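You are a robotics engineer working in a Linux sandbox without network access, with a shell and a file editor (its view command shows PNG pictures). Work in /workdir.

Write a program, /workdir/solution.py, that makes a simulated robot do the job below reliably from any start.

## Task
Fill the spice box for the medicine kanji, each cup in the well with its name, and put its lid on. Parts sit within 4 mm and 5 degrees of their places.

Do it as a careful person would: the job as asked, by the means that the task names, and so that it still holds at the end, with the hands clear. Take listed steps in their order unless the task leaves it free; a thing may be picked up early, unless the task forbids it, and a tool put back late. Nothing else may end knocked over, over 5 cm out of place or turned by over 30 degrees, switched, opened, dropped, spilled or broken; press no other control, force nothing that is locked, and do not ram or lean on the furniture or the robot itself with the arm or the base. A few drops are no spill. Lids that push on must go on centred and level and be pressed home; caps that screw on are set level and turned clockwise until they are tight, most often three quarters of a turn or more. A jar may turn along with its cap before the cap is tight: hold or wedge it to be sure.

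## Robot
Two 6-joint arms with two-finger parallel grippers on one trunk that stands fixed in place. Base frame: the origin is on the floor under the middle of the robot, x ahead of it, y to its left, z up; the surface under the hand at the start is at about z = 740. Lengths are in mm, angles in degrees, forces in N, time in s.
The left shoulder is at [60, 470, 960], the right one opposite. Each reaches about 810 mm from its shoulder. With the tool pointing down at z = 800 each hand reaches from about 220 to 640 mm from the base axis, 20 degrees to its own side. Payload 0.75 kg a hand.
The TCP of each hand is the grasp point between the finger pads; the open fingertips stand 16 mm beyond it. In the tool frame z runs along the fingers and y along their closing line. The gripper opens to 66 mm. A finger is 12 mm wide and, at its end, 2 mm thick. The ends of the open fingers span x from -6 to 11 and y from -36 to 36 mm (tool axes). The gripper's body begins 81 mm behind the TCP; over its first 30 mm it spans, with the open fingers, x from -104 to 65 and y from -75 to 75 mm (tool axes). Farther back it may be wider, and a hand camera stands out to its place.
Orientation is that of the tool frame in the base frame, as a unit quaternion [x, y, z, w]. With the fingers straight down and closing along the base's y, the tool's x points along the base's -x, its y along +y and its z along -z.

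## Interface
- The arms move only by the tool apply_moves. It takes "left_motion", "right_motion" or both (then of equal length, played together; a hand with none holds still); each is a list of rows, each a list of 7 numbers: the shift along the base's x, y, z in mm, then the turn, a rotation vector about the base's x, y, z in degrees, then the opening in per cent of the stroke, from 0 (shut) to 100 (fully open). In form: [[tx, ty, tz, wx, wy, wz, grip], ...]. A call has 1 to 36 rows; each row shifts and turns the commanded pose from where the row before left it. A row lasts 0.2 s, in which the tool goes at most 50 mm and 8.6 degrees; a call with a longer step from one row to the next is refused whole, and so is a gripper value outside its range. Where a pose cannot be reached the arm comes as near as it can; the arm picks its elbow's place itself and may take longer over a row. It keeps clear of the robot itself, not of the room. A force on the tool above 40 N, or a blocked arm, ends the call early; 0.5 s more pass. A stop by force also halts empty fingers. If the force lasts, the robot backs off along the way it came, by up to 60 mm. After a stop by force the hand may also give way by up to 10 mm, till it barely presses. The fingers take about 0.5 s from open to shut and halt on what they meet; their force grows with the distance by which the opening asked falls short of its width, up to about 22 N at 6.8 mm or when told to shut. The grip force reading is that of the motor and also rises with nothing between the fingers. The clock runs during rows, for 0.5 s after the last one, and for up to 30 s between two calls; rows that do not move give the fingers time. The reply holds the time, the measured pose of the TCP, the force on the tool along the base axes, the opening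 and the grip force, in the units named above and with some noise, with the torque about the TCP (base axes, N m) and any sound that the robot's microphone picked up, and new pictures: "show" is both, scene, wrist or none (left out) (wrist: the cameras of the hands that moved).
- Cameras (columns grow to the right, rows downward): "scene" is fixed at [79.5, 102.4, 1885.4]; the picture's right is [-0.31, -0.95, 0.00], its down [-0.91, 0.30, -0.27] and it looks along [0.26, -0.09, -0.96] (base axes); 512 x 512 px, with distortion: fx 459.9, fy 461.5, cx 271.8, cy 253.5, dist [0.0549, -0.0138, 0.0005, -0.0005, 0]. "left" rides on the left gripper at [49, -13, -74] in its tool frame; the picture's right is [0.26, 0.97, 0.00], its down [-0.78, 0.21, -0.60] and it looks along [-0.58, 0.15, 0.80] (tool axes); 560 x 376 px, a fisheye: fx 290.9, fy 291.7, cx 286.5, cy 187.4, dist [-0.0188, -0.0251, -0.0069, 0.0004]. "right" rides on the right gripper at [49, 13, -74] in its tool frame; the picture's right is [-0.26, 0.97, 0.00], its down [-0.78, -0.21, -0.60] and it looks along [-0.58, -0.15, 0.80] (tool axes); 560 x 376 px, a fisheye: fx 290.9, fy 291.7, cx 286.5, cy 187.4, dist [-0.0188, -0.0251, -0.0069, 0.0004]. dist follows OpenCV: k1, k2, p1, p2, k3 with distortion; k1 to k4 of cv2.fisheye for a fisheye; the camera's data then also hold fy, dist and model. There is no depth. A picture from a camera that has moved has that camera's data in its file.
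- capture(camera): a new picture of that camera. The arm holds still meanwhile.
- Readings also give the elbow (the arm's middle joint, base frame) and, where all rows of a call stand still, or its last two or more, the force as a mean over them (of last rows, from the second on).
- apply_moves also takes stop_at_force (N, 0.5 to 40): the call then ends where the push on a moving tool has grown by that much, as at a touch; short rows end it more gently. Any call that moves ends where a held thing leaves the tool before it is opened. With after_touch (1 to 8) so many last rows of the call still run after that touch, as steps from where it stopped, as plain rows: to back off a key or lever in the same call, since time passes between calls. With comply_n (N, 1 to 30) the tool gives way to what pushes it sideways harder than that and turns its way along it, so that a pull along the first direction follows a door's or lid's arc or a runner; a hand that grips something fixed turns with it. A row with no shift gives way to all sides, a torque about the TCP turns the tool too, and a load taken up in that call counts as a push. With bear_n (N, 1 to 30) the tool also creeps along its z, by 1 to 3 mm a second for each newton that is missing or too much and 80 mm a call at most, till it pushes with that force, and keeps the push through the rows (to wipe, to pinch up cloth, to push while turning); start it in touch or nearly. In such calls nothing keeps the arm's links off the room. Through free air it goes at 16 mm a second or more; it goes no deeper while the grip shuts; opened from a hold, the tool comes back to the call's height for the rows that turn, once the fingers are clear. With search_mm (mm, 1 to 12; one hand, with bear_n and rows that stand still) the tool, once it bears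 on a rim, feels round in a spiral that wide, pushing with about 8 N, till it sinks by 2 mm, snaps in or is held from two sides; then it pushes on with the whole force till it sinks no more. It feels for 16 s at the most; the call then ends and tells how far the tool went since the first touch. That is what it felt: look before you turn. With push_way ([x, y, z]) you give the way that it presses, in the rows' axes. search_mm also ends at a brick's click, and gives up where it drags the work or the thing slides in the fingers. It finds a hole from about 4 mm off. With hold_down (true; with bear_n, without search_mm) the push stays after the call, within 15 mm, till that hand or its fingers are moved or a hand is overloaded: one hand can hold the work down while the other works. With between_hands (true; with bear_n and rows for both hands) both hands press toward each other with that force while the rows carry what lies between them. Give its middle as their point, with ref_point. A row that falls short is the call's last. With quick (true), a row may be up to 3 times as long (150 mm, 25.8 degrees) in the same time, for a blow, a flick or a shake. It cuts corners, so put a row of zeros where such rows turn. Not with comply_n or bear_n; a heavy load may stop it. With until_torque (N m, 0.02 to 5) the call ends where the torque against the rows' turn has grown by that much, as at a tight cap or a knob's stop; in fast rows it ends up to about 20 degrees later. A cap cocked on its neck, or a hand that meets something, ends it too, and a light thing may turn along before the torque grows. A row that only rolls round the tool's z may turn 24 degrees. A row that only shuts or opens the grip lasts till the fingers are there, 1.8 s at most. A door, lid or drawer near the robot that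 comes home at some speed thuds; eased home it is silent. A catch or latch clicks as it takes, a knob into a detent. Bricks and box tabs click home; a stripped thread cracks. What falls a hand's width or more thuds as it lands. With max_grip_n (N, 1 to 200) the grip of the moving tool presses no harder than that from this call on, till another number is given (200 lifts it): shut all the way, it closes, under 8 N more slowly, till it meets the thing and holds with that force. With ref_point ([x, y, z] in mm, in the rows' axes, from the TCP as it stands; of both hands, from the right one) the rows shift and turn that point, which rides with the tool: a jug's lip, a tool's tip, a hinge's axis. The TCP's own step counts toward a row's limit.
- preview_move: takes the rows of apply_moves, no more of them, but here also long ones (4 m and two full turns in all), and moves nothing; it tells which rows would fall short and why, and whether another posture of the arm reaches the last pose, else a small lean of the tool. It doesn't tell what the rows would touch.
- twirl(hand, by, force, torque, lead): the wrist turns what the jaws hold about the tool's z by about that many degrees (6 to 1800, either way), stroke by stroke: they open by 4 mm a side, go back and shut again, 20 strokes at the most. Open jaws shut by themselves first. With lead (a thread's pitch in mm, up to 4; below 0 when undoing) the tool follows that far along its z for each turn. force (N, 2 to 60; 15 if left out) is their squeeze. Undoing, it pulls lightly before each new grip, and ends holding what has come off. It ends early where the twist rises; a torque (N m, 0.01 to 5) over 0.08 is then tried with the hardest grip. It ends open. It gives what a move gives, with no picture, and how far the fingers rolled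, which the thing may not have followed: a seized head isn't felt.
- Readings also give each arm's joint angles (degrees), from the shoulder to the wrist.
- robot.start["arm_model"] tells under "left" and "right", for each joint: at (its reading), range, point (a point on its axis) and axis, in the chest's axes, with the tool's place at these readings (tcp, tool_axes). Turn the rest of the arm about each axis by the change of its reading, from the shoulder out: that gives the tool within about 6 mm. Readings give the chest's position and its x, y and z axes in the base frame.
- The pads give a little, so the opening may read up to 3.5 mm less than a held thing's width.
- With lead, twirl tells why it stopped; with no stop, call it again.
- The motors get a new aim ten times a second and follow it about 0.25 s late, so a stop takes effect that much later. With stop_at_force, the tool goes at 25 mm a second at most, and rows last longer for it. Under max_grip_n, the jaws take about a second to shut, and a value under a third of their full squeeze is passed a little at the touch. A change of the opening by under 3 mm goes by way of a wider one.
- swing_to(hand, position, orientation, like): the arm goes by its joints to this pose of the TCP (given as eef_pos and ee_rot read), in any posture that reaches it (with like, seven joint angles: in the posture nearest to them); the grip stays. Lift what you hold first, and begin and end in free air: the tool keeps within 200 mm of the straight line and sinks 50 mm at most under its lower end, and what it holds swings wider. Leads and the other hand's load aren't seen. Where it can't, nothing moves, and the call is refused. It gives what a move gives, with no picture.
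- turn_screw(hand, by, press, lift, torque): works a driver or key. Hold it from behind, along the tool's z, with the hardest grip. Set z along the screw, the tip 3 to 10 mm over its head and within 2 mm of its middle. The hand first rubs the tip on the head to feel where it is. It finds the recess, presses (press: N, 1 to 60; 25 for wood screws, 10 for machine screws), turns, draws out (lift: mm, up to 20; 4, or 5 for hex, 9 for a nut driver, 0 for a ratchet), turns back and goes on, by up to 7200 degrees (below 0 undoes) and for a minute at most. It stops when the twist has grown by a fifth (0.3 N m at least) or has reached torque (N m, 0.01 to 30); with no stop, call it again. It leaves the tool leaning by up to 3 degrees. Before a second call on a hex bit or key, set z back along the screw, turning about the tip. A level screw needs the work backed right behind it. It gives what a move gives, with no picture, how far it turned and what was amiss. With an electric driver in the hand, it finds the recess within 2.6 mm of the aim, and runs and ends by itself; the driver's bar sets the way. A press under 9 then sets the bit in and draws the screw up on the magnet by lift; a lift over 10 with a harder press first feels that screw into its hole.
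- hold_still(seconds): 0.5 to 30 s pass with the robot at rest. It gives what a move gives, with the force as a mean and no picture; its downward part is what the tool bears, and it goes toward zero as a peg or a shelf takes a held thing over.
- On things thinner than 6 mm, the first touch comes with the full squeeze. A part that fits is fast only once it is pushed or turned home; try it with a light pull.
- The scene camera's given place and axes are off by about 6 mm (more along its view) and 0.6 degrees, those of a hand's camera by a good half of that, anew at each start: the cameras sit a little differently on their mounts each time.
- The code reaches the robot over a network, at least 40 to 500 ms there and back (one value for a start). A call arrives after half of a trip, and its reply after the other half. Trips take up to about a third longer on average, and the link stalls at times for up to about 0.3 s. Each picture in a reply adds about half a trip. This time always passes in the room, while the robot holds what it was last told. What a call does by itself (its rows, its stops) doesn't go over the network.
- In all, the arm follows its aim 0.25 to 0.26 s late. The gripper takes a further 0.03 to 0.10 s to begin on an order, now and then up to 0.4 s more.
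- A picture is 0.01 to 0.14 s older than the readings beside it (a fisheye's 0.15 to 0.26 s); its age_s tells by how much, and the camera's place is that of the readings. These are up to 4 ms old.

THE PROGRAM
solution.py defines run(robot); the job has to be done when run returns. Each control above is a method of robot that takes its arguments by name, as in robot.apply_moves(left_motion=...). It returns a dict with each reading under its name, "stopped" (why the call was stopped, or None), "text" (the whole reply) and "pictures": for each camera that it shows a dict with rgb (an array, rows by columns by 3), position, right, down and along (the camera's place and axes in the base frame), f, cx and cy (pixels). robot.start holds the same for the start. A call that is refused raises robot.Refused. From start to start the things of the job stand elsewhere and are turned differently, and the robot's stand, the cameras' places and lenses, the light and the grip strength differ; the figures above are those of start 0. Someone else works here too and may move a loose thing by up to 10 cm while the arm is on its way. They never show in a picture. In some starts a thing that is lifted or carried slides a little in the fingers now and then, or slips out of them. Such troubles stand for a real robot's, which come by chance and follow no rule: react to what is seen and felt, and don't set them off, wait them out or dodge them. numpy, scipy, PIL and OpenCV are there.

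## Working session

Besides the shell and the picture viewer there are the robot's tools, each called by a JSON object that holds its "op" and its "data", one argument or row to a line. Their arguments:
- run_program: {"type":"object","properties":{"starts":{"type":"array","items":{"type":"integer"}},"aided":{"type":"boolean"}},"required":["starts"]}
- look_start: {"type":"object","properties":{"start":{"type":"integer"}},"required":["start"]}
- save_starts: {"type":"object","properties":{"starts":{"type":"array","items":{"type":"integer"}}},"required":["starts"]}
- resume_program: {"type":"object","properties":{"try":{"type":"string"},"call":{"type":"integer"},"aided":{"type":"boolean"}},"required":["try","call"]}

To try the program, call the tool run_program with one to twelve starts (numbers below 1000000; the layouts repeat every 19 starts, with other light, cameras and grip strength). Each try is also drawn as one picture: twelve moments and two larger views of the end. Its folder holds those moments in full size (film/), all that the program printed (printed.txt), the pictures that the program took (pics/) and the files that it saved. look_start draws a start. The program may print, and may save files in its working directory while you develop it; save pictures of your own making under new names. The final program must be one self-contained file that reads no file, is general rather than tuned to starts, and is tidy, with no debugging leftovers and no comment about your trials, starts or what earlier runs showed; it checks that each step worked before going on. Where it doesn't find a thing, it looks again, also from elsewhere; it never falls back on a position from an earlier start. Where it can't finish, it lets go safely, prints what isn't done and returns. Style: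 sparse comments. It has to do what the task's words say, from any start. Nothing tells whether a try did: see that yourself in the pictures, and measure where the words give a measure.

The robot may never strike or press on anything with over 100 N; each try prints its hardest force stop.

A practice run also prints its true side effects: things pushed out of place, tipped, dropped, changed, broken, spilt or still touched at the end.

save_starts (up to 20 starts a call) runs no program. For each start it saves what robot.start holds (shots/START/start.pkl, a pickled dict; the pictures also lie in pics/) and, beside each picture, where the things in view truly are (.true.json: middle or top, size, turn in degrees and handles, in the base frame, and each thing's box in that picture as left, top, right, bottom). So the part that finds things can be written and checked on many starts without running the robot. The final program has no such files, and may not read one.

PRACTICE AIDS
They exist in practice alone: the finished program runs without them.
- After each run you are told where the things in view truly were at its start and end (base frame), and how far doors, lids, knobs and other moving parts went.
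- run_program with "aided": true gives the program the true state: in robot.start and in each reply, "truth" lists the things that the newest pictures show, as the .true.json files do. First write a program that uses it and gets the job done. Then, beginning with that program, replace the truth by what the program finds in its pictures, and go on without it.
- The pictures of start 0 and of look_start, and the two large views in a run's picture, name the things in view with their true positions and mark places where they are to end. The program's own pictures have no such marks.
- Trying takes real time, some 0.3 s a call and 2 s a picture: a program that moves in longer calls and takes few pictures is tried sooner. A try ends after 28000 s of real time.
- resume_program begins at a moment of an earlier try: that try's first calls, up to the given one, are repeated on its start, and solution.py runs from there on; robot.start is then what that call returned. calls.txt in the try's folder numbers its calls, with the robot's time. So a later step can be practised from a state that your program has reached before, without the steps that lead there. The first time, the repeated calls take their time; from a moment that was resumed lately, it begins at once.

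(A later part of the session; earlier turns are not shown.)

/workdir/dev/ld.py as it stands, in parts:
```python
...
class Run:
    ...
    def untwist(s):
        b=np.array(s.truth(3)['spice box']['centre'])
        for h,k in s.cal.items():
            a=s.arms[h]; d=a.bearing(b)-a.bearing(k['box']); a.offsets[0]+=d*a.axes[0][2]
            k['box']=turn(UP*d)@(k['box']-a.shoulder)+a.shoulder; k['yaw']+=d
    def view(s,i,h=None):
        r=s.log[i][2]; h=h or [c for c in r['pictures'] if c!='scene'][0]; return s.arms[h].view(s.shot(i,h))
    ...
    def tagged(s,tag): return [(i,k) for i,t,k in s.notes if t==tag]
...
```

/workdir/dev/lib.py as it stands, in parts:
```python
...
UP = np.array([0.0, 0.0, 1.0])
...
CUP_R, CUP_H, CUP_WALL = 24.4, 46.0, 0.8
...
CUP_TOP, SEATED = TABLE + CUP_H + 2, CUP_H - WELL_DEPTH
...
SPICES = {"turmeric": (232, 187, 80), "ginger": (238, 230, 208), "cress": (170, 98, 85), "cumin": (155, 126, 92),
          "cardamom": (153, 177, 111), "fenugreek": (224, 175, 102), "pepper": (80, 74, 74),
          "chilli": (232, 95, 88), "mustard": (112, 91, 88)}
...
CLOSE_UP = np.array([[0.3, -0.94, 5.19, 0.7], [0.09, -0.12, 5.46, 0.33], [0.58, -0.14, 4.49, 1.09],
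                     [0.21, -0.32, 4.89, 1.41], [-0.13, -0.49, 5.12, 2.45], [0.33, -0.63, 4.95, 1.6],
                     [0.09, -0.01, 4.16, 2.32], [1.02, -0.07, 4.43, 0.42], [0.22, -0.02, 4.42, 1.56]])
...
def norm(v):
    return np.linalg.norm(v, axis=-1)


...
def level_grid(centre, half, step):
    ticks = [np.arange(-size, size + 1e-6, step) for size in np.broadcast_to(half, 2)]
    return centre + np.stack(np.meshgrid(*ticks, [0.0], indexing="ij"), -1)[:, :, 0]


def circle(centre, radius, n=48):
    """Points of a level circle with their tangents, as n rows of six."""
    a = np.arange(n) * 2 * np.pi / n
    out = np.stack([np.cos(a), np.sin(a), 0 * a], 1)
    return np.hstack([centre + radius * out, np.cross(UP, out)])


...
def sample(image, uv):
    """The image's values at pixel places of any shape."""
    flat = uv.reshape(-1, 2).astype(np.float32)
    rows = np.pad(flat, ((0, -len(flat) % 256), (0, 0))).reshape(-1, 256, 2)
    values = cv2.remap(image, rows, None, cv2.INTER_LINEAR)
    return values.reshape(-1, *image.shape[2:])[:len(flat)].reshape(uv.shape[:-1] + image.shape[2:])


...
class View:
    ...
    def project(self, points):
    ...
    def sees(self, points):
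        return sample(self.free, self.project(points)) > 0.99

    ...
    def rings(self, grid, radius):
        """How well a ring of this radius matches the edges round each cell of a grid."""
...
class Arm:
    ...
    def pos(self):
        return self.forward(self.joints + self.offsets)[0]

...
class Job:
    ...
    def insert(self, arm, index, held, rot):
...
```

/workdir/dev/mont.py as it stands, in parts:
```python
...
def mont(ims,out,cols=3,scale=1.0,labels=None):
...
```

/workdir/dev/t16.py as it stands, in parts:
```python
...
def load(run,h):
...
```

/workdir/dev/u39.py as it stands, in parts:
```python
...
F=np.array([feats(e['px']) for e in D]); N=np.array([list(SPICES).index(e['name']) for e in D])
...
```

```bash
cd /workdir; cat > dev/u43.py <<'E'
from u39 import *
R=pickle.load(open('dev/refs.pkl','rb'))
X=np.c_[F[:,0]-F[:,1],F[:,2]-F[:,1]]
ok=F[:,:3].max(1)<5.45
def chroma(p,lo=40,hi=245):
    p=p[(p.max(1)<hi)&(p.min(1)>lo)]; l=np.log(p+1); return np.median(l[:,[0,2]]-l[:,1:2],0),len(p)
rows=[]
for (d,h),(lab,wood,top,fing) in R.items():
    I=[i for i,e in enumerate(D) if e['d']==d and e['arm']==h and ok[i]]
    res=np.median([X[i]-CLOSE_UP[N[i],:2] for i in I],0) if I else np.array([np.nan]*2)
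    rows.append((d[5:],h[0],len(I),res,chroma(lab,70)[0],chroma(wood)[0],chroma(top,20)[0],chroma(fing,15)[0],chroma(lab,70)[1]/len(lab),np.median(wood[:,1])))
if __name__=='__main__':
    seen=set()
    for r in rows:
        key=(r[0].split('_')[1],r[1])
        if key in seen: continue
        seen.add(key); print(r[0],r[1],r[2],*[np.round(x,2) for x in r[3:]])
    G=[r for r in rows if r[2]>=3]; y=np.array([r[3] for r in G])
    print('res sd',y.std(0))
    for j,n in zip(range(4,8),('lab','wood','top','fing')):
        x=np.array([r[j] for r in G]); print(n,'mean',(x-y).mean(0).round(3),'sd of diff',(y-x).std(0).round(3),'max',abs(y-x-(y-x).mean(0)).max(0))
E
python3 dev/u43.py
```

```text
012_start0 l 15 [ 0.03 -0.03] [ 0.07 -0.08] [ 0.37 -0.34] [ 0.5  -0.26] [ 0.16 -0.15] 0.76 122.78
012_start0 r 12 [0.01 0.01] [ 0.05 -0.04] [ 0.31 -0.24] [ 0.23 -0.05] [ 0.13 -0.1 ] 0.61 157.79
012_start1 l 0 [nan nan] [ 0.05 -0.05] [ 0.34 -0.27] [ 0.41 -0.17] [ 0.14 -0.11] 0.91 138.69
012_start1 r 0 [nan nan] [ 0.03 -0.04] [ 0.29 -0.25] [ 0.31 -0.11] [ 0.14 -0.11] 0.67 170.51
012_start10 l 19 [ 0.05 -0.04] [ 0.1  -0.08] [ 0.39 -0.32] [ 0.48 -0.21] [ 0.19 -0.14] 0.88 120.5
012_start10 r 6 [ 0.02 -0.02] [ 0.06 -0.06] [ 0.33 -0.27] [ 0.29 -0.1 ] [ 0.16 -0.13] 0.62 158.74
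012_start11 l 18 [-0.01  0.04] [ 0.04 -0.02] [ 0.32 -0.24] [ 0.39 -0.14] [ 0.11 -0.05] 0.85 134.67
012_start11 r 4 [-0.05  0.05] [ 0.01 -0.  ] [ 0.27 -0.19] [ 0.23 -0.03] [ 0.06 -0.02] 0.67 157.14
012_start2 l 14 [ 0.01 -0.01] [ 0.06 -0.07] [ 0.35 -0.32] [ 0.39 -0.16] [ 0.11 -0.11] 0.78 138.76
012_start2 r 4 [ 0. -0.] [ 0.06 -0.06] [ 0.32 -0.24] [ 0.25 -0.07] [ 0.11 -0.08] 0.26 191.61
012_start4 l 17 [-0.03 -0.02] [ 0.03 -0.08] [ 0.32 -0.33] [ 0.37 -0.19] [ 0.08 -0.13] 0.8 129.58
012_start4 r 4 [-0.06  0.05] [-0.01  0.  ] [ 0.25 -0.19] [ 0.2  -0.02] [ 0.06 -0.05] 0.66 170.2
012_start5 l 9 [ 0.04 -0.1 ] [ 0.09 -0.14] [ 0.38 -0.39] [ 0.44 -0.26] [ 0.15 -0.17] 0.72 133.17
012_start5 r 4 [-0.03 -0.05] [-0.01 -0.06] [ 0.26 -0.27] [ 0.25 -0.13] [ 0.06 -0.11] 0.8 158.4
012_start6 l 4 [-0.01 -0.01] [ 0.03 -0.06] [ 0.3  -0.29] [ 0.34 -0.12] [ 0.07 -0.06] 0.66 156.28
012_start6 r 0 [nan nan] [ 0.05 -0.05] [ 0.31 -0.23] [ 0.27 -0.08] [ 0.1  -0.06] 0.47 176.78
013_start13 l 6 [-0.03  0.04] [ 0.02 -0.03] [ 0.31 -0.27] [ 0.42 -0.18] [ 0.06 -0.02] 0.75 150.83
013_start13 r 0 [nan nan] [ 0.04 -0.01] [ 0.3 -0.2] [ 0.23 -0.01] [ 0.08 -0.01] 0.88 148.59
013_start3 l 11 [-0.1   0.05] [-0.03 -0.01] [ 0.26 -0.24] [ 0.32 -0.09] [ 0.01 -0.03] 0.85 118.64
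013_start3 r 0 [nan nan] [-0.03 -0.  ] [ 0.22 -0.18] [ 0.15 -0.01] [ 0.   -0.01] 0.75 157.06
013_start7 l 10 [-0.05  0.05] [ 0.01 -0.  ] [ 0.32 -0.25] [ 0.43 -0.18] [ 0.07 -0.05] 0.96 111.48
013_start7 r 0 [nan nan] [0.03 0.  ] [ 0.3  -0.19] [ 0.24 -0.01] [ 0.1  -0.04] 0.37 183.32
013_start8 l 9 [ 0.04 -0.05] [ 0.09 -0.1 ] [ 0.39 -0.33] [ 0.5  -0.26] [ 0.14 -0.13] 0.82 107.68
013_start8 r 0 [nan nan] [ 0.03 -0.04] [ 0.28 -0.22] [ 0.23 -0.05] [ 0.08 -0.08] 0.59 165.95
014_start14 l 8 [ 0.07 -0.06] [ 0.1  -0.09] [ 0.4  -0.35] [ 0.48 -0.25] [ 0.2  -0.15] 0.93 116.91
014_start14 r 2 [ 0.05 -0.05] [ 0.07 -0.05] [ 0.35 -0.27] [ 0.3 -0.1] [ 0.2  -0.15] 0.99 147.6
014_start15 l 3 [ 0.03 -0.01] [ 0.07 -0.06] [ 0.36 -0.3 ] [ 0.46 -0.18] [ 0.15 -0.11] 0.68 135.03
014_start15 r 3 [-0.08  0.11] [ 0.02 -0.  ] [ 0.27 -0.21] [ 0.22 -0.03] [ 0.13 -0.1 ] 0.98 164.27
014_start16 l 2 [0.   0.02] [ 0.04 -0.02] [ 0.32 -0.25] [ 0.42 -0.17] [ 0.11 -0.07] 0.92 127.1
014_start16 r 0 [nan nan] [ 0.01 -0.  ] [ 0.28 -0.2 ] [ 0.22 -0.01] [ 0.1  -0.05] 0.97 151.91
017_start17 l 7 [-0.    0.02] [ 0.05 -0.03] [ 0.32 -0.24] [ 0.37 -0.12] [ 0.12 -0.09] 0.73 138.29
017_start17 r 2 [-0.    0.01] [ 0.06 -0.05] [ 0.32 -0.23] [ 0.32 -0.09] [ 0.14 -0.12] 0.46 171.07
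017_start18 l 7 [ 0.07 -0.  ] [ 0.11 -0.07] [ 0.39 -0.29] [ 0.46 -0.17] [ 0.18 -0.1 ] 0.79 133.45
017_start18 r 2 [ 0.01 -0.03] [ 0.07 -0.08] [ 0.33 -0.27] [ 0.29 -0.11] [ 0.14 -0.12] 0.38 177.75
017_start19 l 7 [0.   0.01] [ 0.06 -0.06] [ 0.35 -0.31] [ 0.47 -0.22] [ 0.11 -0.11] 0.69 138.32
017_start19 r 7 [-0.04  0.04] [ 0.01 -0.02] [ 0.26 -0.23] [ 0.18 -0.04] [ 0.09 -0.08] 0.88 174.2
017_start20 l 6 [-0.02  0.01] [ 0.03 -0.04] [ 0.32 -0.27] [ 0.38 -0.17] [ 0.11 -0.09] 0.87 130.95
017_start20 r 2 [ 0.03 -0.03] [ 0.08 -0.08] [ 0.34 -0.27] [ 0.33 -0.12] [ 0.17 -0.14] 0.49 156.64
017_start21 l 7 [0.01 0.03] [ 0.06 -0.03] [ 0.35 -0.27] [ 0.4  -0.12] [0.1 0. ] 0.84 123.79
017_start21 r 2 [ 0.06 -0.04] [ 0.12 -0.09] [ 0.37 -0.27] [ 0.31 -0.09] [ 0.16 -0.06] 0.37 163.04
017_start22 l 7 [ 0.01 -0.02] [ 0.06 -0.07] [ 0.35 -0.31] [ 0.38 -0.15] [ 0.12 -0.09] 0.79 129.06
017_start22 r 3 [0.02 0.  ] [ 0.05 -0.07] [ 0.31 -0.27] [ 0.25 -0.1 ] [ 0.11 -0.1 ] 0.62 162.86
018_start24 l 5 [ 0.01 -0.01] [ 0.06 -0.07] [ 0.35 -0.31] [ 0.4  -0.18] [ 0.16 -0.12] 0.68 145.92
018_start24 r 1 [ 0.02 -0.01] [ 0.07 -0.07] [ 0.33 -0.27] [ 0.3  -0.14] [ 0.17 -0.14] 0.38 179.12
018_start25 l 8 [-0.01 -0.02] [ 0.03 -0.06] [ 0.32 -0.29] [ 0.36 -0.14] [ 0.08 -0.06] 0.86 121.06
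018_start25 r 2 [ 0. -0.] [ 0.06 -0.05] [ 0.32 -0.24] [ 0.29 -0.09] [ 0.1  -0.05] 0.46 167.06
018_start26 l 4 [ 0.02 -0.04] [ 0.07 -0.1 ] [ 0.37 -0.35] [ 0.48 -0.27] [ 0.12 -0.1 ] 0.85 130.4
018_start26 r 5 [-0.01 -0.02] [ 0.03 -0.07] [ 0.3  -0.27] [ 0.28 -0.11] [ 0.09 -0.09] 0.46 170.42
018_start28 l 3 [ 0.01 -0.04] [ 0.06 -0.07] [ 0.35 -0.32] [ 0.46 -0.21] [ 0.11 -0.12] 0.91 97.36
018_start28 r 0 [nan nan] [ 0.03 -0.01] [ 0.29 -0.21] [ 0.25 -0.05] [ 0.08 -0.03] 0.56 161.03
018_start29 l 7 [-0.02 -0.  ] [ 0.04 -0.05] [ 0.33 -0.28] [ 0.41 -0.19] [ 0.11 -0.11] 0.89 122.03
018_start29 r 3 [0.01 0.01] [ 0.05 -0.05] [ 0.32 -0.25] [ 0.29 -0.09] [ 0.13 -0.12] 0.66 143.39
018_start30 l 6 [ 0.01 -0.01] [ 0.06 -0.07] [ 0.35 -0.31] [ 0.42 -0.21] [ 0.12 -0.1 ] 0.52 159.53
018_start30 r 2 [-0.01 -0.01] [ 0.03 -0.03] [ 0.3  -0.24] [ 0.27 -0.08] [ 0.09 -0.09] 0.94 154.59
018_start31 l 7 [-0.05  0.09] [-0.    0.02] [ 0.28 -0.2 ] [ 0.3  -0.05] [0.05 0.  ] 0.79 125.29
018_start31 r 0 [nan nan] [ 0.03 -0.01] [ 0.29 -0.21] [ 0.29 -0.07] [ 0.1  -0.04] 0.62 161.58
018_start36 l 4 [-0.01  0.03] [ 0.03 -0.01] [ 0.3 -0.2] [ 0.33 -0.09] [ 0.09 -0.04] 0.94 122.67
018_start36 r 1 [-0.06  0.04] [ 0.02 -0.01] [ 0.27 -0.17] [ 0.26 -0.04] [ 0.09 -0.03] 0.55 180.41
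021_start55 l 7 [0.03 0.  ] [ 0.07 -0.05] [ 0.34 -0.25] [ 0.39 -0.13] [ 0.13 -0.1 ] 0.78 131.09
021_start55 r 2 [-0.07  0.05] [-0.01 -0.01] [ 0.24 -0.19] [ 0.22 -0.04] [ 0.05 -0.05] 0.49 175.91
022_start23 l 5 [0. 0.] [ 0.05 -0.05] [ 0.34 -0.3 ] [ 0.39 -0.15] [ 0.15 -0.11] 0.92 146.94
022_start23 r 2 [-0.06  0.03] [ 0.01 -0.02] [ 0.29 -0.23] [ 0.25 -0.06] [ 0.09 -0.08] 0.33 201.53
022_start27 l 4 [ 0.05 -0.  ] [ 0.1  -0.08] [ 0.39 -0.29] [ 0.5  -0.23] [ 0.17 -0.12] 0.81 125.82
022_start27 r 0 [nan nan] [ 0.04 -0.03] [ 0.28 -0.19] [ 0.24 -0.05] [ 0.13 -0.07] 0.35 201.34
022_start32 l 5 [-0.01  0.01] [ 0.05 -0.05] [ 0.34 -0.3 ] [ 0.44 -0.22] [ 0.12 -0.1 ] 0.9 130.18
022_start32 r 4 [-0.03  0.02] [ 0.03 -0.04] [ 0.29 -0.24] [ 0.23 -0.04] [ 0.1  -0.11] 0.58 159.81
022_start33 l 6 [-0.09  0.05] [-0.03 -0.01] [ 0.26 -0.24] [ 0.29 -0.12] [ 0.02 -0.06] 0.77 141.94
022_start33 r 2 [-0.03  0.01] [ 0.05 -0.04] [ 0.32 -0.25] [ 0.24 -0.07] [ 0.12 -0.1 ] 0.35 192.23
022_start34 l 6 [-0.05  0.1 ] [0.02 0.02] [ 0.31 -0.22] [ 0.4  -0.09] [0.09 0.  ] 0.68 149.65
022_start34 r 3 [-0.01  0.05] [ 0.03 -0.02] [ 0.28 -0.2 ] [ 0.24 -0.03] [ 0.11 -0.08] 0.53 184.8
022_start47 l 6 [ 0.07 -0.15] [ 0.12 -0.19] [ 0.41 -0.44] [ 0.51 -0.35] [ 0.18 -0.24] 0.67 141.41
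022_start47 r 2 [-0.07 -0.  ] [ 0.   -0.04] [ 0.27 -0.26] [ 0.23 -0.09] [ 0.06 -0.07] 0.33 196.73
023_start39 l 5 [ 0.04 -0.04] [ 0.09 -0.09] [ 0.39 -0.34] [ 0.45 -0.22] [ 0.2  -0.15] 0.62 155.25
023_start39 r 2 [ 0.01 -0.04] [ 0.07 -0.07] [ 0.35 -0.29] [ 0.35 -0.15] [ 0.18 -0.14] 0.32 188.98
023_start42 l 7 [-0.01  0.02] [ 0.05 -0.04] [ 0.34 -0.28] [ 0.38 -0.13] [ 0.12 -0.08] 0.81 132.79
023_start42 r 2 [-0.02  0.03] [ 0.04 -0.03] [ 0.33 -0.21] [ 0.26 -0.05] [ 0.11 -0.06] 0.29 206.84
023_start43 l 7 [ 0.03 -0.01] [ 0.08 -0.07] [ 0.37 -0.3 ] [ 0.42 -0.18] [ 0.17 -0.12] 0.79 134.15
023_start43 r 2 [-0.02  0.01] [ 0.02 -0.01] [ 0.28 -0.22] [ 0.27 -0.08] [ 0.13 -0.08] 0.99 148.79
023_start44 l 9 [ 0.01 -0.01] [ 0.07 -0.06] [ 0.35 -0.3 ] [ 0.37 -0.14] [ 0.11 -0.1 ] 0.95 121.24
023_start44 r 2 [ 0.03 -0.03] [ 0.08 -0.06] [ 0.34 -0.26] [ 0.31 -0.11] [ 0.14 -0.11] 0.54 162.39
023_start45 l 4 [ 0.03 -0.06] [ 0.07 -0.12] [ 0.38 -0.36] [ 0.47 -0.28] [ 0.13 -0.14] 0.55 157.81
023_start45 r 6 [ 0.01 -0.04] [ 0.04 -0.07] [ 0.31 -0.29] [ 0.27 -0.13] [ 0.14 -0.13] 0.85 155.4
024_start46 l 5 [ 0.02 -0.08] [ 0.07 -0.13] [ 0.36 -0.36] [ 0.49 -0.3 ] [ 0.12 -0.14] 0.83 104.43
024_start46 r 4 [ 0.02 -0.09] [ 0.07 -0.14] [ 0.33 -0.33] [ 0.26 -0.15] [ 0.12 -0.16] 0.45 160.59
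024_start48 l 8 [-0.04  0.02] [ 0.   -0.04] [ 0.29 -0.27] [ 0.38 -0.18] [ 0.06 -0.1 ] 0.95 130.95
024_start48 r 1 [-0.01  0.  ] [ 0.04 -0.05] [ 0.31 -0.26] [ 0.28 -0.1 ] [ 0.12 -0.12] 0.34 194.05
024_start49 l 2 [-0.03  0.05] [ 0.02 -0.02] [ 0.29 -0.23] [ 0.35 -0.13] [ 0.07 -0.07] 0.73 146.72
024_start49 r 0 [nan nan] [0.01 0.01] [ 0.26 -0.16] [ 0.22 -0.01] [ 0.08 -0.04] 0.68 181.38
024_start51 l 4 [ 0.02 -0.07] [ 0.07 -0.11] [ 0.36 -0.37] [ 0.48 -0.28] [ 0.17 -0.17] 0.73 150.85
024_start51 r 4 [ 0.05 -0.08] [ 0.09 -0.11] [ 0.36 -0.34] [ 0.3  -0.14] [ 0.17 -0.2 ] 0.68 145.21
026_start50 l 7 [ 0.   -0.05] [ 0.06 -0.1 ] [ 0.34 -0.35] [ 0.35 -0.18] [ 0.13 -0.15] 0.59 159.67
026_start50 r 0 [nan nan] [ 0.05 -0.1 ] [ 0.35 -0.32] [ 0.3  -0.18] [ 0.15 -0.21] 0.29 221.38
026_start52 l 7 [ 0.02 -0.04] [ 0.07 -0.08] [ 0.36 -0.33] [ 0.43 -0.22] [ 0.17 -0.14] 0.83 134.54
026_start52 r 3 [ 0.01 -0.04] [ 0.02 -0.05] [ 0.3  -0.26] [ 0.24 -0.09] [ 0.13 -0.13] 0.93 146.34
026_start53 l 8 [-0.04  0.07] [0.02 0.01] [ 0.31 -0.23] [ 0.39 -0.1 ] [ 0.06 -0.02] 0.81 132.31
026_start53 r 4 [-0.06  0.08] [0. 0.] [ 0.26 -0.18] [0.19 0.01] [ 0.06 -0.04] 0.46 177.25
026_start54 l 6 [-0.01 -0.02] [ 0.04 -0.08] [ 0.32 -0.31] [ 0.45 -0.24] [ 0.09 -0.1 ] 0.91 131.17
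026_start54 r 4 [-0.07  0.02] [-0.02 -0.02] [ 0.24 -0.23] [ 0.18 -0.05] [ 0.04 -0.04] 0.93 154.51
026_start56 l 3 [-0.35  0.2 ] [-0.28  0.15] [ 0.01 -0.07] [0.06 0.05] [-0.28  0.15] 0.61 140.51
026_start56 r 4 [-0.02  0.  ] [ 0.03 -0.02] [ 0.29 -0.22] [ 0.26 -0.05] [ 0.09 -0.07] 0.82 143.85
026_start57 l 5 [ 0.01 -0.01] [ 0.07 -0.06] [ 0.37 -0.33] [ 0.49 -0.24] [ 0.14 -0.12] 0.85 119.82
026_start57 r 4 [-0.02  0.05] [ 0.02 -0.  ] [ 0.28 -0.2 ] [ 0.19 -0.  ] [ 0.09 -0.05] 0.59 162.24
res sd [0.05 0.05]
lab mean [ 0.05 -0.05] sd of diff [0.01 0.01] max [0.05 0.06]
wood mean [ 0.33 -0.28] sd of diff [0.02 0.03] max [0.04 0.05]
top mean [ 0.37 -0.15] sd of diff [0.08 0.06] max [0.15 0.09]
fing mean [ 0.12 -0.1 ] sd of diff [0.02 0.03] max [0.1  0.12]
```

{"op": "save_starts", "data": {
  "starts": [900,901,902,903,904,905,906,907,908,909,910,911,912,913,914,915,916,917,918,919]
}}

```text
shots/900: start.pkl, pics/000_scene.true.json, pics/000_right.true.json, pics/000_left.true.json
shots/901: start.pkl, pics/000_scene.true.json, pics/000_right.true.json, pics/000_left.true.json
shots/902: start.pkl, pics/000_scene.true.json, pics/000_right.true.json, pics/000_left.true.json
shots/903: start.pkl, pics/000_scene.true.json, pics/000_right.true.json, pics/000_left.true.json
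shots/904: start.pkl, pics/000_scene.true.json, pics/000_right.true.json, pics/000_left.true.json
shots/905: start.pkl, pics/000_scene.true.json, pics/000_right.true.json, pics/000_left.true.json
shots/906: start.pkl, pics/000_scene.true.json, pics/000_right.true.json, pics/000_left.true.json
shots/907: start.pkl, pics/000_scene.true.json, pics/000_right.true.json, pics/000_left.true.json
shots/908: start.pkl, pics/000_scene.true.json, pics/000_right.true.json, pics/000_left.true.json
shots/909: start.pkl, pics/000_scene.true.json, pics/000_right.true.json, pics/000_left.true.json
shots/910: start.pkl, pics/000_scene.true.json, pics/000_right.true.json, pics/000_left.true.json
shots/911: start.pkl, pics/000_scene.true.json, pics/000_right.true.json, pics/000_left.true.json
shots/912: start.pkl, pics/000_scene.true.json, pics/000_right.true.json, pics/000_left.true.json
shots/913: start.pkl, pics/000_scene.true.json, pics/000_right.true.json, pics/000_left.true.json
shots/914: start.pkl, pics/000_scene.true.json, pics/000_right.true.json, pics/000_left.true.json
shots/915: start.pkl, pics/000_scene.true.json, pics/000_right.true.json, pics/000_left.true.json
shots/916: start.pkl, pics/000_scene.true.json, pics/000_right.true.json, pics/000_left.true.json
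shots/917: start.pkl, pics/000_scene.true.json, pics/000_right.true.json, pics/000_left.true.json
shots/918: start.pkl, pics/000_scene.true.json, pics/000_right.true.json, pics/000_left.true.json
shots/919: start.pkl, pics/000_scene.true.json, pics/000_right.true.json, pics/000_left.true.json
```

```bash
cd /workdir; cat > dev/u44.py <<'E'
# afar colours of the cups in the first survey of each run
import sys,glob,os; sys.path.insert(0,'/workdir/dev')
from ld import *
out=pickle.load(open('dev/afar.pkl','rb')) if os.path.exists('dev/afar.pkl') else []
done={e['d'] for e in out}
for d in sorted(glob.glob('runs/0*_*')):
    if d in done or d<'runs/012' or not os.path.exists(d+'/log.pkl'): continue
    r=Run(d)
    if len(r.cal)<2 or not r.tagged('cal') or not r.tagged('survey'): continue
    r.untwist()
    for i,k in r.tagged('survey')[:30]:
        v=r.view(i,k['arm'])
        for t in r.log[i][2].get('truth',[]):
            if t['name'][:-4] not in SPICES or t.get('tilt') or t['centre'][2]>772: continue
            top=np.array(t['centre'])+23*UP
            if v.sees(circle(top,CUP_R)[:,:3]).mean()<0.7: continue
            grid=level_grid(top,CUP_R+12,1.5); s=v.rings(grid,CUP_R)*(norm(grid-top)<7); top=grid[np.unravel_index(s.argmax(),s.shape)]
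            disc=np.vstack([circle(top-7*UP,q,16)[:,:3] for q in (3,6,9,12)]); px=sample(v.rgb,v.project(disc))[v.sees(disc)]
            if len(px)>=30: out.append(dict(d=d,i=i,arm=k['arm'],name=t['name'][:-4],rgb=np.median(px,0),w=((v.pos[2]-CUP_TOP)/norm(top-v.pos))**3*max(s.max(),0)**2,top=top))
    del r
pickle.dump(out,open('dev/afar.pkl','wb')); print(len(out))
E
time python3 dev/u44.py
```

```text
2461
real	0m43.901s
user	0m28.719s
sys	0m4.792s
```

{"op": "save_starts", "data": {
  "starts": [920,921,922,923,924,925,926,927,928,929,930,931,932,933,934,935,936,937,938,939]
}}

```text
shots/920: start.pkl, pics/000_scene.true.json, pics/000_right.true.json, pics/000_left.true.json
shots/921: start.pkl, pics/000_scene.true.json, pics/000_right.true.json, pics/000_left.true.json
shots/922: start.pkl, pics/000_scene.true.json, pics/000_right.true.json, pics/000_left.true.json
shots/923: start.pkl, pics/000_scene.true.json, pics/000_right.true.json, pics/000_left.true.json
shots/924: start.pkl, pics/000_scene.true.json, pics/000_right.true.json, pics/000_left.true.json
shots/925: start.pkl, pics/000_scene.true.json, pics/000_right.true.json, pics/000_left.true.json
shots/926: start.pkl, pics/000_scene.true.json, pics/000_right.true.json, pics/000_left.true.json
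shots/927: start.pkl, pics/000_scene.true.json, pics/000_right.true.json, pics/000_left.true.json
shots/928: start.pkl, pics/000_scene.true.json, pics/000_right.true.json, pics/000_left.true.json
shots/929: start.pkl, pics/000_scene.true.json, pics/000_right.true.json, pics/000_left.true.json
shots/930: start.pkl, pics/000_scene.true.json, pics/000_right.true.json, pics/000_left.true.json
shots/931: start.pkl, pics/000_scene.true.json, pics/000_right.true.json, pics/000_left.true.json
shots/932: start.pkl, pics/000_scene.true.json, pics/000_right.true.json, pics/000_left.true.json
shots/933: start.pkl, pics/000_scene.true.json, pics/000_right.true.json, pics/000_left.true.json
shots/934: start.pkl, pics/000_scene.true.json, pics/000_right.true.json, pics/000_left.true.json
shots/935: start.pkl, pics/000_scene.true.json, pics/000_right.true.json, pics/000_left.true.json
shots/936: start.pkl, pics/000_scene.true.json, pics/000_right.true.json, pics/000_left.true.json
shots/937: start.pkl, pics/000_scene.true.json, pics/000_right.true.json, pics/000_left.true.json
shots/938: start.pkl, pics/000_scene.true.json, pics/000_right.true.json, pics/000_left.true.json
shots/939: start.pkl, pics/000_scene.true.json, pics/000_right.true.json, pics/000_left.true.json
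```

{"op": "save_starts", "data": {
  "starts": [940,941,942,943,944,945,946,947,948,949,950,951,952,953,954,955,956,957,958,959]
}}

```text
shots/940: start.pkl, pics/000_scene.true.json, pics/000_right.true.json, pics/000_left.true.json
shots/941: start.pkl, pics/000_scene.true.json, pics/000_right.true.json, pics/000_left.true.json
shots/942: start.pkl, pics/000_scene.true.json, pics/000_right.true.json, pics/000_left.true.json
shots/943: start.pkl, pics/000_scene.true.json, pics/000_right.true.json, pics/000_left.true.json
shots/944: start.pkl, pics/000_scene.true.json, pics/000_right.true.json, pics/000_left.true.json
shots/945: start.pkl, pics/000_scene.true.json, pics/000_right.true.json, pics/000_left.true.json
shots/946: start.pkl, pics/000_scene.true.json, pics/000_right.true.json, pics/000_left.true.json
shots/947: start.pkl, pics/000_scene.true.json, pics/000_right.true.json, pics/000_left.true.json
shots/948: start.pkl, pics/000_scene.true.json, pics/000_right.true.json, pics/000_left.true.json
shots/949: start.pkl, pics/000_scene.true.json, pics/000_right.true.json, pics/000_left.true.json
shots/950: start.pkl, pics/000_scene.true.json, pics/000_right.true.json, pics/000_left.true.json
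shots/951: start.pkl, pics/000_scene.true.json, pics/000_right.true.json, pics/000_left.true.json
shots/952: start.pkl, pics/000_scene.true.json, pics/000_right.true.json, pics/000_left.true.json
shots/953: start.pkl, pics/000_scene.true.json, pics/000_right.true.json, pics/000_left.true.json
shots/954: start.pkl, pics/000_scene.true.json, pics/000_right.true.json, pics/000_left.true.json
shots/955: start.pkl, pics/000_scene.true.json, pics/000_right.true.json, pics/000_left.true.json
shots/956: start.pkl, pics/000_scene.true.json, pics/000_right.true.json, pics/000_left.true.json
shots/957: start.pkl, pics/000_scene.true.json, pics/000_right.true.json, pics/000_left.true.json
shots/958: start.pkl, pics/000_scene.true.json, pics/000_right.true.json, pics/000_left.true.json
shots/959: start.pkl, pics/000_scene.true.json, pics/000_right.true.json, pics/000_left.true.json
```

```bash
cd /workdir; cat > dev/u45.py <<'E'
import sys,glob,os; sys.path.insert(0,'/workdir/dev')
from ld import *
rows=[]; P={}
for d in sorted(glob.glob('shots/9??')):
    s=pickle.load(open(d+'/start.pkl','rb'))
    for h in('left','right'):
        im=s['pictures'][h]['rgb'].astype(np.float32); P[d[6:],h]=s['pictures'][h]
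        f=np.vstack([im[300:360,60:140].reshape(-1,3),im[300:360,440:500].reshape(-1,3)]); l=np.log(np.median(f,0)+1)
        c=im[20:200,150:420]; g=c[...,1]
        noise=np.median(abs(g-cv2.medianBlur(g,3))); noise=np.sqrt(np.percentile((g-cv2.GaussianBlur(g,(0,0),1))**2,50))
        a=im[150:370,40:520,1]; gr=np.hypot(*np.gradient(a)); gr2=np.hypot(*np.gradient(cv2.GaussianBlur(a,(0,0),2)))
        rows.append((d[6:],h,l[0]-l[1],l[2]-l[1],np.exp(l[1]),np.median(g),(c.max(2)>250).mean(),noise,np.percentile(gr,99.5)/np.percentile(gr2,99.5)))
A=np.array([r[2:] for r in rows])
for j,n in enumerate('rg bg finger median clipped noise sharp'.split()):
    o=A[:,j].argsort(); print(n,'med %.2f'%np.median(A[:,j]),'low',[(rows[i][0]+rows[i][1][0],round(float(A[i,j]),2)) for i in o[:5]],'high',[(rows[i][0]+rows[i][1][0],round(float(A[i,j]),2)) for i in o[-5:]])
E
python3 dev/u45.py
```

```text
rg med 0.11 low [('943l', -0.07), ('944l', -0.04), ('927r', 0.02), ('945l', 0.02), ('951l', 0.02)] high [('943r', 0.2), ('936r', 0.21), ('946l', 0.28), ('904l', 0.3), ('929l', 0.3)]
bg med -0.09 low [('957l', -0.3), ('901r', -0.23), ('947l', -0.22), ('943l', -0.21), ('943r', -0.21)] high [('912r', 0.02), ('930r', 0.02), ('951l', 0.02), ('912l', 0.03), ('930l', 0.04)]
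finger med 51.00 low [('954l', 31.0), ('907l', 32.0), ('911l', 32.0), ('939r', 33.0), ('956r', 33.0)] high [('959l', 151.0), ('957l', 162.5), ('944l', 171.0), ('920l', 176.0), ('945l', 179.0)]
median med 184.50 low [('920r', 128.0), ('954l', 130.0), ('956r', 131.0), ('908r', 134.0), ('934r', 141.0)] high [('934l', 248.0), ('928l', 250.0), ('929l', 250.0), ('955l', 254.0), ('953l', 254.0)]
clipped med 0.18 low [('901l', 0.0), ('903r', 0.0), ('903l', 0.0), ('902r', 0.0), ('906l', 0.0)] high [('914l', 0.69), ('940r', 0.69), ('916r', 0.71), ('955l', 0.72), ('953l', 0.75)]
noise med 0.78 low [('953l', 0.52), ('955l', 0.53), ('929l', 0.54), ('934l', 0.54), ('905l', 0.55)] high [('930l', 0.96), ('904r', 0.97), ('914r', 0.98), ('946r', 1.0), ('949l', 1.01)]
sharp med 2.33 low [('925r', 1.79), ('905r', 1.83), ('959l', 1.84), ('926r', 1.87), ('906l', 1.9)] high [('931r', 2.83), ('919r', 2.88), ('944r', 2.89), ('930l', 2.99), ('901l', 3.05)]
```

```bash
cd /workdir; cat >> dev/u45.py <<'E'
ims=[]
for (d,h),p in P.items():
    im=cv2.resize(bgr(p),(128,86),interpolation=cv2.INTER_AREA); cv2.putText(im,d+h[0],(2,82),0,0.4,(0,255,0)); ims.append(im)
cv2.imwrite('v/a.png',np.vstack([np.hstack(ims[i:i+10]) for i in range(0,120,10)]))
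E
python3 dev/u45.py >/dev/null
```

```text
(no output)
```

View /workdir/v/a.png

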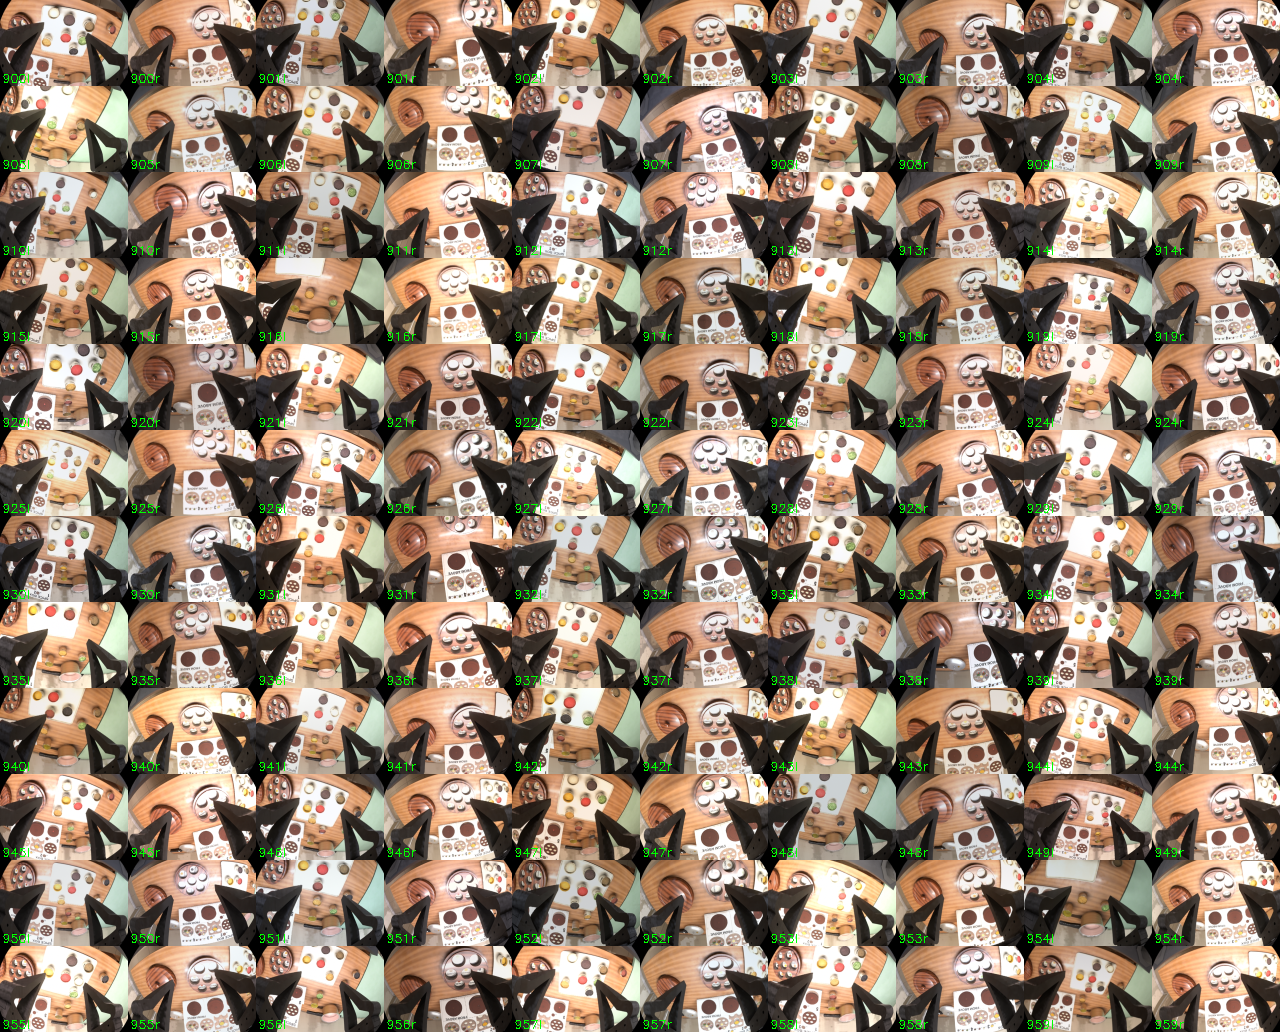

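```bash
cd /workdir; cat > dev/u46.py <<'E'
from u43 import *
cast={k:(lambda c:np.array([c[0],0,c[1]]))(chroma(v[0],70)[0]) for k,v in R.items()}
A=[e for e in pickle.load(open('dev/afar.pkl','rb')) if (e['d'],e['arm']) in cast]
names=list(SPICES)
L=np.log([e['rgb']+1 for e in A]); K=np.array([cast[e['d'],e['arm']] for e in A]); M=np.array([names.index(e['name']) for e in A]); W=np.array([e['w'] for e in A])
if __name__=='__main__':
    cols=[(0,200,255),(200,200,200),(80,80,200),(60,110,160),(60,200,60),(0,130,255),(255,80,80),(0,0,255),(255,0,255)]
    ims=[]; keep=np.array([(e['d'],e['arm']) in cast for e in D]); KC=np.array([cast.get((e['d'],e['arm']),np.zeros(3)) for e in D])
    for LL,KK,MM,sel,tt in((L,K,M,W>0.2,'afar'),(F[:,:3],KC,N,keep,'close')):
        B=LL-KK
        for y,lo,hi,t in ((B[:,0]-B[:,1],-0.4,1.1,'r-g'),(B[:,2]-B[:,1],-1.1,0.2,'b-g')):
            im=np.zeros((450,620,3),np.uint8)
            for x,v,n in zip(B[sel,1],y[sel],MM[sel]): cv2.circle(im,(int((x-3.6)/2*610),int(445-(v-lo)/(hi-lo)*440)),2,cols[n],-1)
            cv2.putText(im,f'{tt} {t} {lo}..{hi} vs log g 3.6..5.6',(5,14),0,0.45,(255,255,255)); cv2.rectangle(im,(0,0),(619,449),(90,90,90)); ims.append(im)
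    mont(ims,'v/a.png',2)
E
python3 dev/u46.py
```

```text
(no output)
```

View /workdir/v/a.png

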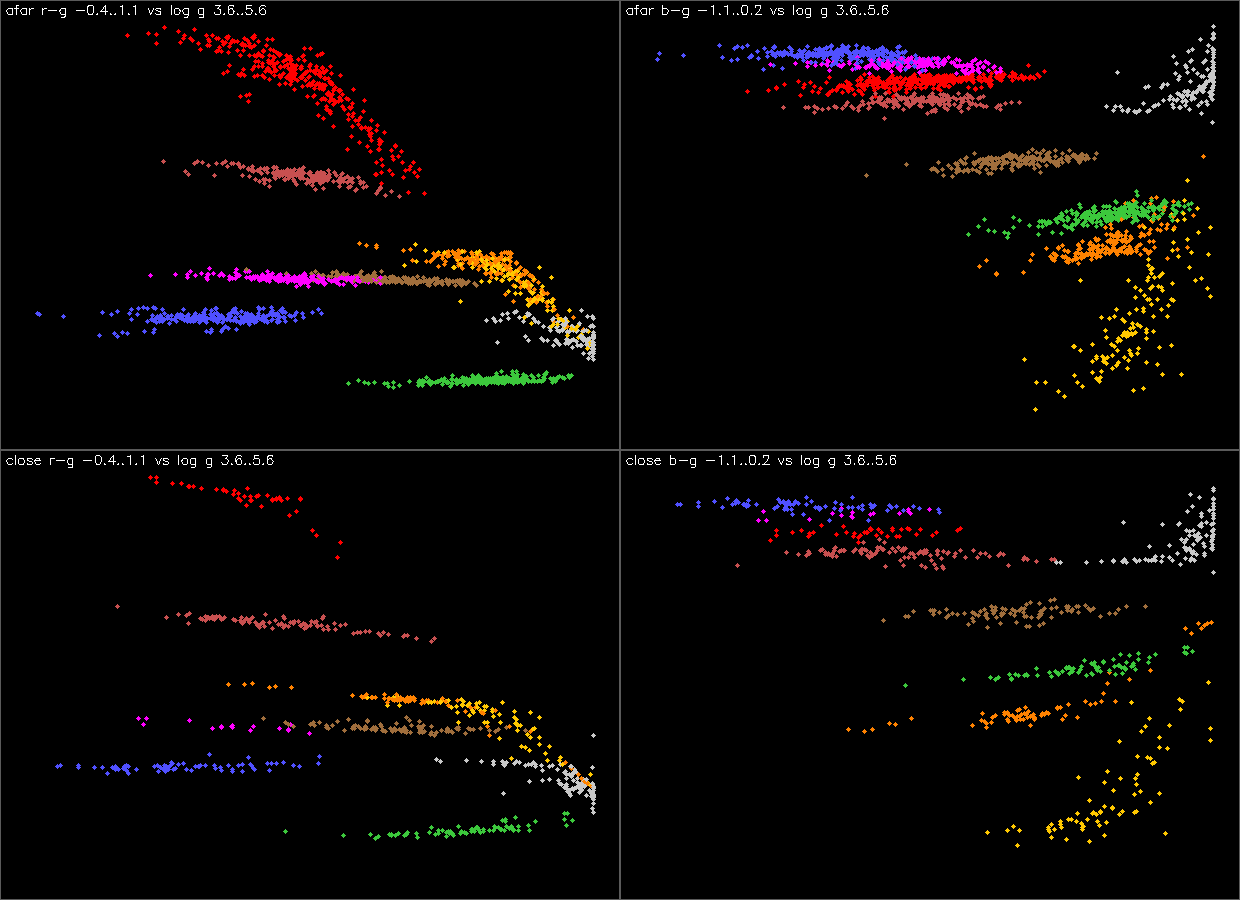

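```bash
cd /workdir; cat > dev/u47.py <<'E'
from u46 import *
from scipy.optimize import minimize
keep=np.array([(e['d'],e['arm']) in cast for e in D]); KC=np.array([cast.get((e['d'],e['arm']),np.zeros(3)) for e in D])
sel=W>0.15
LA=np.vstack([L[sel],F[keep,:3]]); KA=np.vstack([K[sel],KC[keep]]); MA=np.r_[M[sel],N[keep]]; isclose=np.r_[np.zeros(sel.sum(),bool),np.ones(keep.sum(),bool)]
gains=np.arange(-0.9,0.91,0.03)
def model(ref,p,Kx,Lx):
    knee,bloom,sr,sb,kr,kb,sg=p
    light=np.exp(ref[:,None,:]+Kx[:,None,:]+gains[None,:,None])
    spill=np.maximum(light.max(2)-knee,0)
    w=np.log(np.minimum(light+bloom*spill[...,None],254))-Lx[:,None,:]
    a,b=abs(sr)+abs(kr)*spill/100,abs(sb)+abs(kb)*spill/100
    c=((w[...,0]-w[...,1])/a)**2+((w[...,2]-w[...,1])/b)**2+(w[...,1]/0.03)**2+(gains/sg)**2
    return (c+2*np.log(a*b/abs(sr*sb))).min(1)
if __name__=='__main__':
    ref=np.log(list(SPICES.values()))-[0.05,0,-0.05]; p=np.array([200,0.2,0.02,0.025,0.02,0.05,0.2])
    rho=lambda c:20*np.log1p(c/20)
    for it in range(3):
        for n in range(9):
            s=MA==n; ref[n]=minimize(lambda x:rho(model(np.tile(x,(s.sum(),1)),p,KA[s],LA[s])).sum(),ref[n],method='Nelder-Mead',options=dict(xatol=2e-3,fatol=0.05)).x
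        p=minimize(lambda q:rho(model(ref[MA],q,KA,LA)).mean()+2*np.log(abs(q[2]*q[3]*q[6])),p,method='Nelder-Mead',options=dict(maxfev=250)).x
        print(p.round(3).tolist())
    print({n:tuple(np.exp(x).round().astype(int).tolist()) for n,x in zip(names,ref)})
    pickle.dump((ref,p),open('dev/col.pkl','wb'))
    C=np.array([model(np.tile(x,(len(MA),1)),p,KA,LA) for x in ref]).T
    own=C[np.arange(len(MA)),MA]; C2=C.copy(); C2[np.arange(len(MA)),MA]=1e9; m=C2.min(1)-own
    for t,s in(('afar',~isclose),('close',isclose)):
        print(t,s.sum(),np.percentile(own[s],[50,90,99,100]),'misranked',(m[s]<0).sum(),'m<5',(m[s]<5).sum())
        from collections import Counter
        print(Counter((names[a],names[b]) for a,b in zip(MA[s&(m<2)],C2.argmin(1)[s&(m<2)])))
E
time python3 dev/u47.py
```

```text
[195.522, 0.274, 0.011, 0.011, 0.023, 0.054, 0.125]
[188.737, 0.296, 0.01, 0.011, 0.032, 0.035, 0.114]
[181.831, 0.295, 0.01, 0.011, 0.023, 0.029, 0.109]
{'turmeric': (448, 116, 6), 'ginger': (236, 228, 207), 'cress': (161, 95, 87), 'cumin': (157, 133, 102), 'cardamom': (149, 179, 117), 'fenugreek': (217, 167, 95), 'pepper': (76, 73, 77), 'chilli': (225, 83, 80), 'mustard': (111, 94, 97)}
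afar 2104 [ 5.14 12.95 32.52 58.35] misranked 23 m<5 38
Counter({('turmeric', 'fenugreek'): 23, ('fenugreek', 'turmeric'): 5, ('ginger', 'chilli'): 1, ('fenugreek', 'cardamom'): 1})
close 666 [ 6.46 19.02 60.91 95.5 ] misranked 7 m<5 18
Counter({('turmeric', 'fenugreek'): 4, ('fenugreek', 'turmeric'): 3, ('fenugreek', 'cardamom'): 2, ('cress', 'chilli'): 2, ('ginger', 'chilli'): 1})
real	0m30.350s
user	0m24.117s
sys	0m6.385s
```

```bash
cd /workdir; cat > dev/u48.py <<'E'
from u47 import *
from collections import Counter
def model(ref,p,Kx,Lx):
    knee,bloom,kr,kb=p
    light=np.exp(2.2*(ref[:,None,:]+Kx[:,None,:]+gains[None,:,None]-np.log(255)))
    spill=np.maximum(light.max(2)-knee,0)
    w=np.log(np.minimum(light+bloom*spill[...,None],1))/2.2+np.log(255)-Lx[:,None,:]
    a,b=0.02+abs(kr)*np.minimum(spill,1),0.025+abs(kb)*np.minimum(spill,1)*(w[...,1]*0+1)
    c=((w[...,0]-w[...,1])/a)**2+((w[...,2]-w[...,1])/b)**2+(w[...,1]/0.04)**2+(gains/0.2)**2
    return (c+2*np.log(a*b/0.02/0.025)).min(1)
if __name__=='__main__':
    ref=np.log(list(SPICES.values()))-[0.05,0,-0.05]; p=np.array([0.6,0.1,0.03,0.08])
    rho=lambda c:20*np.log1p(c/20)
    for it in range(3):
        for n in range(9):
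            s=MA==n; ref[n]=minimize(lambda x:rho(model(np.tile(x,(s.sum(),1)),p,KA[s],LA[s])).sum(),ref[n],method='Nelder-Mead',options=dict(xatol=2e-3,fatol=0.05)).x
        p=minimize(lambda q:rho(model(ref[MA],q,KA,LA)).mean(),p,method='Nelder-Mead',options=dict(maxfev=200)).x
        print(p.round(3).tolist())
    print({n:tuple(np.exp(x).round().astype(int).tolist()) for n,x in zip(names,ref)})
    pickle.dump((ref,p),open('dev/col.pkl','wb'))
    C=np.array([model(np.tile(x,(len(MA),1)),p,KA,LA) for x in ref]).T
    G=np.array([0.7,0.33,1.09,1.41,2.45,1.6,2.32,0.42,1.56]); gr=np.maximum(F[keep,5],0.3)
    C[isclose]+=((gr[:,None]-G)/0.2)**2
    own=C[np.arange(len(MA)),MA]; C2=C.copy(); C2[np.arange(len(MA)),MA]=1e9; m=C2.min(1)-own
    for t,s in(('afar',~isclose),('close',isclose)):
        print(t,s.sum(),np.percentile(own[s],[50,90,99,100]),'misranked',(m[s]<0).sum(),'m<5',(m[s]<5).sum())
        print(Counter((names[a],names[b]) for a,b in zip(MA[s&(m<2)],C2.argmin(1)[s&(m<2)])))
    DD=[e for e,k in zip(D,keep) if k]; o=np.where(isclose)[0]
    for j in m[o].argsort()[:10]: i=o[j]; print(DD[j]['d'][5:],names[MA[i]],names[C2[i].argmin()],own[i].round(1),m[i].round(1),np.exp(LA[i]).round(),gr[j].round(2))
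    for n in range(9): print(names[n],np.percentile(gr[MA[o]==n],[1,10,50,90,99]))
E
time python3 dev/u48.py
```

```text
[0.726, 0.179, 0.0, 0.037]
[0.733, 0.183, 0.0, 0.032]
[0.734, 0.183, 0.0, 0.032]
{'turmeric': (240, 191, 76), 'ginger': (247, 239, 218), 'cress': (160, 95, 87), 'cumin': (157, 133, 102), 'cardamom': (150, 180, 118), 'fenugreek': (220, 171, 98), 'pepper': (76, 73, 77), 'chilli': (229, 87, 83), 'mustard': (111, 94, 96)}
afar 2104 [ 1.46  5.22 13.96 58.3 ] misranked 17 m<5 29
Counter({('turmeric', 'fenugreek'): 12, ('fenugreek', 'turmeric'): 6, ('ginger', 'chilli'): 1, ('fenugreek', 'cardamom'): 1})
close 666 [ 2.31  7.07 21.82 69.63] misranked 1 m<5 7
Counter({('ginger', 'chilli'): 1, ('fenugreek', 'cumin'): 1})
022_start47 ginger chilli 13.9 -3.1 [252. 238. 213.] 0.3
023_start27 fenugreek cumin 12.0 0.7 [255. 244. 176.] 1.32
022_start27 fenugreek cumin 10.4 2.5 [255. 233. 166.] 1.38
022_start27 fenugreek cumin 10.3 3.4 [256. 249. 179.] 1.26
022_start27 fenugreek cumin 10.5 3.7 [255. 247. 176.] 1.28
022_start27 fenugreek cumin 8.8 4.4 [256. 251. 181.] 1.3
022_start27 fenugreek turmeric 9.0 4.5 [256. 254. 184.] 1.24
023_start27 cress chilli 7.1 5.8 [253. 152. 133.] 0.9
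022_start27 fenugreek cumin 8.3 6.5 [255. 238. 167.] 1.39
014_start14 ginger chilli 5.5 6.7 [256. 247. 233.] 0.3
turmeric [0.42 0.51 0.72 0.89 1.02]
ginger [0.3  0.3  0.3  0.44 0.58]
cress [0.77 0.89 1.09 1.22 1.33]
cumin [1.06 1.22 1.39 1.53 1.66]
cardamom [2.18 2.29 2.44 2.57 2.76]
fenugreek [1.26 1.34 1.58 1.85 2.02]
pepper [2.01 2.16 2.32 2.47 2.55]
chilli [0.3  0.3  0.38 0.53 0.56]
mustard [1.35 1.36 1.56 1.65 1.76]
real	0m19.388s
user	0m15.872s
sys	0m3.657s
```

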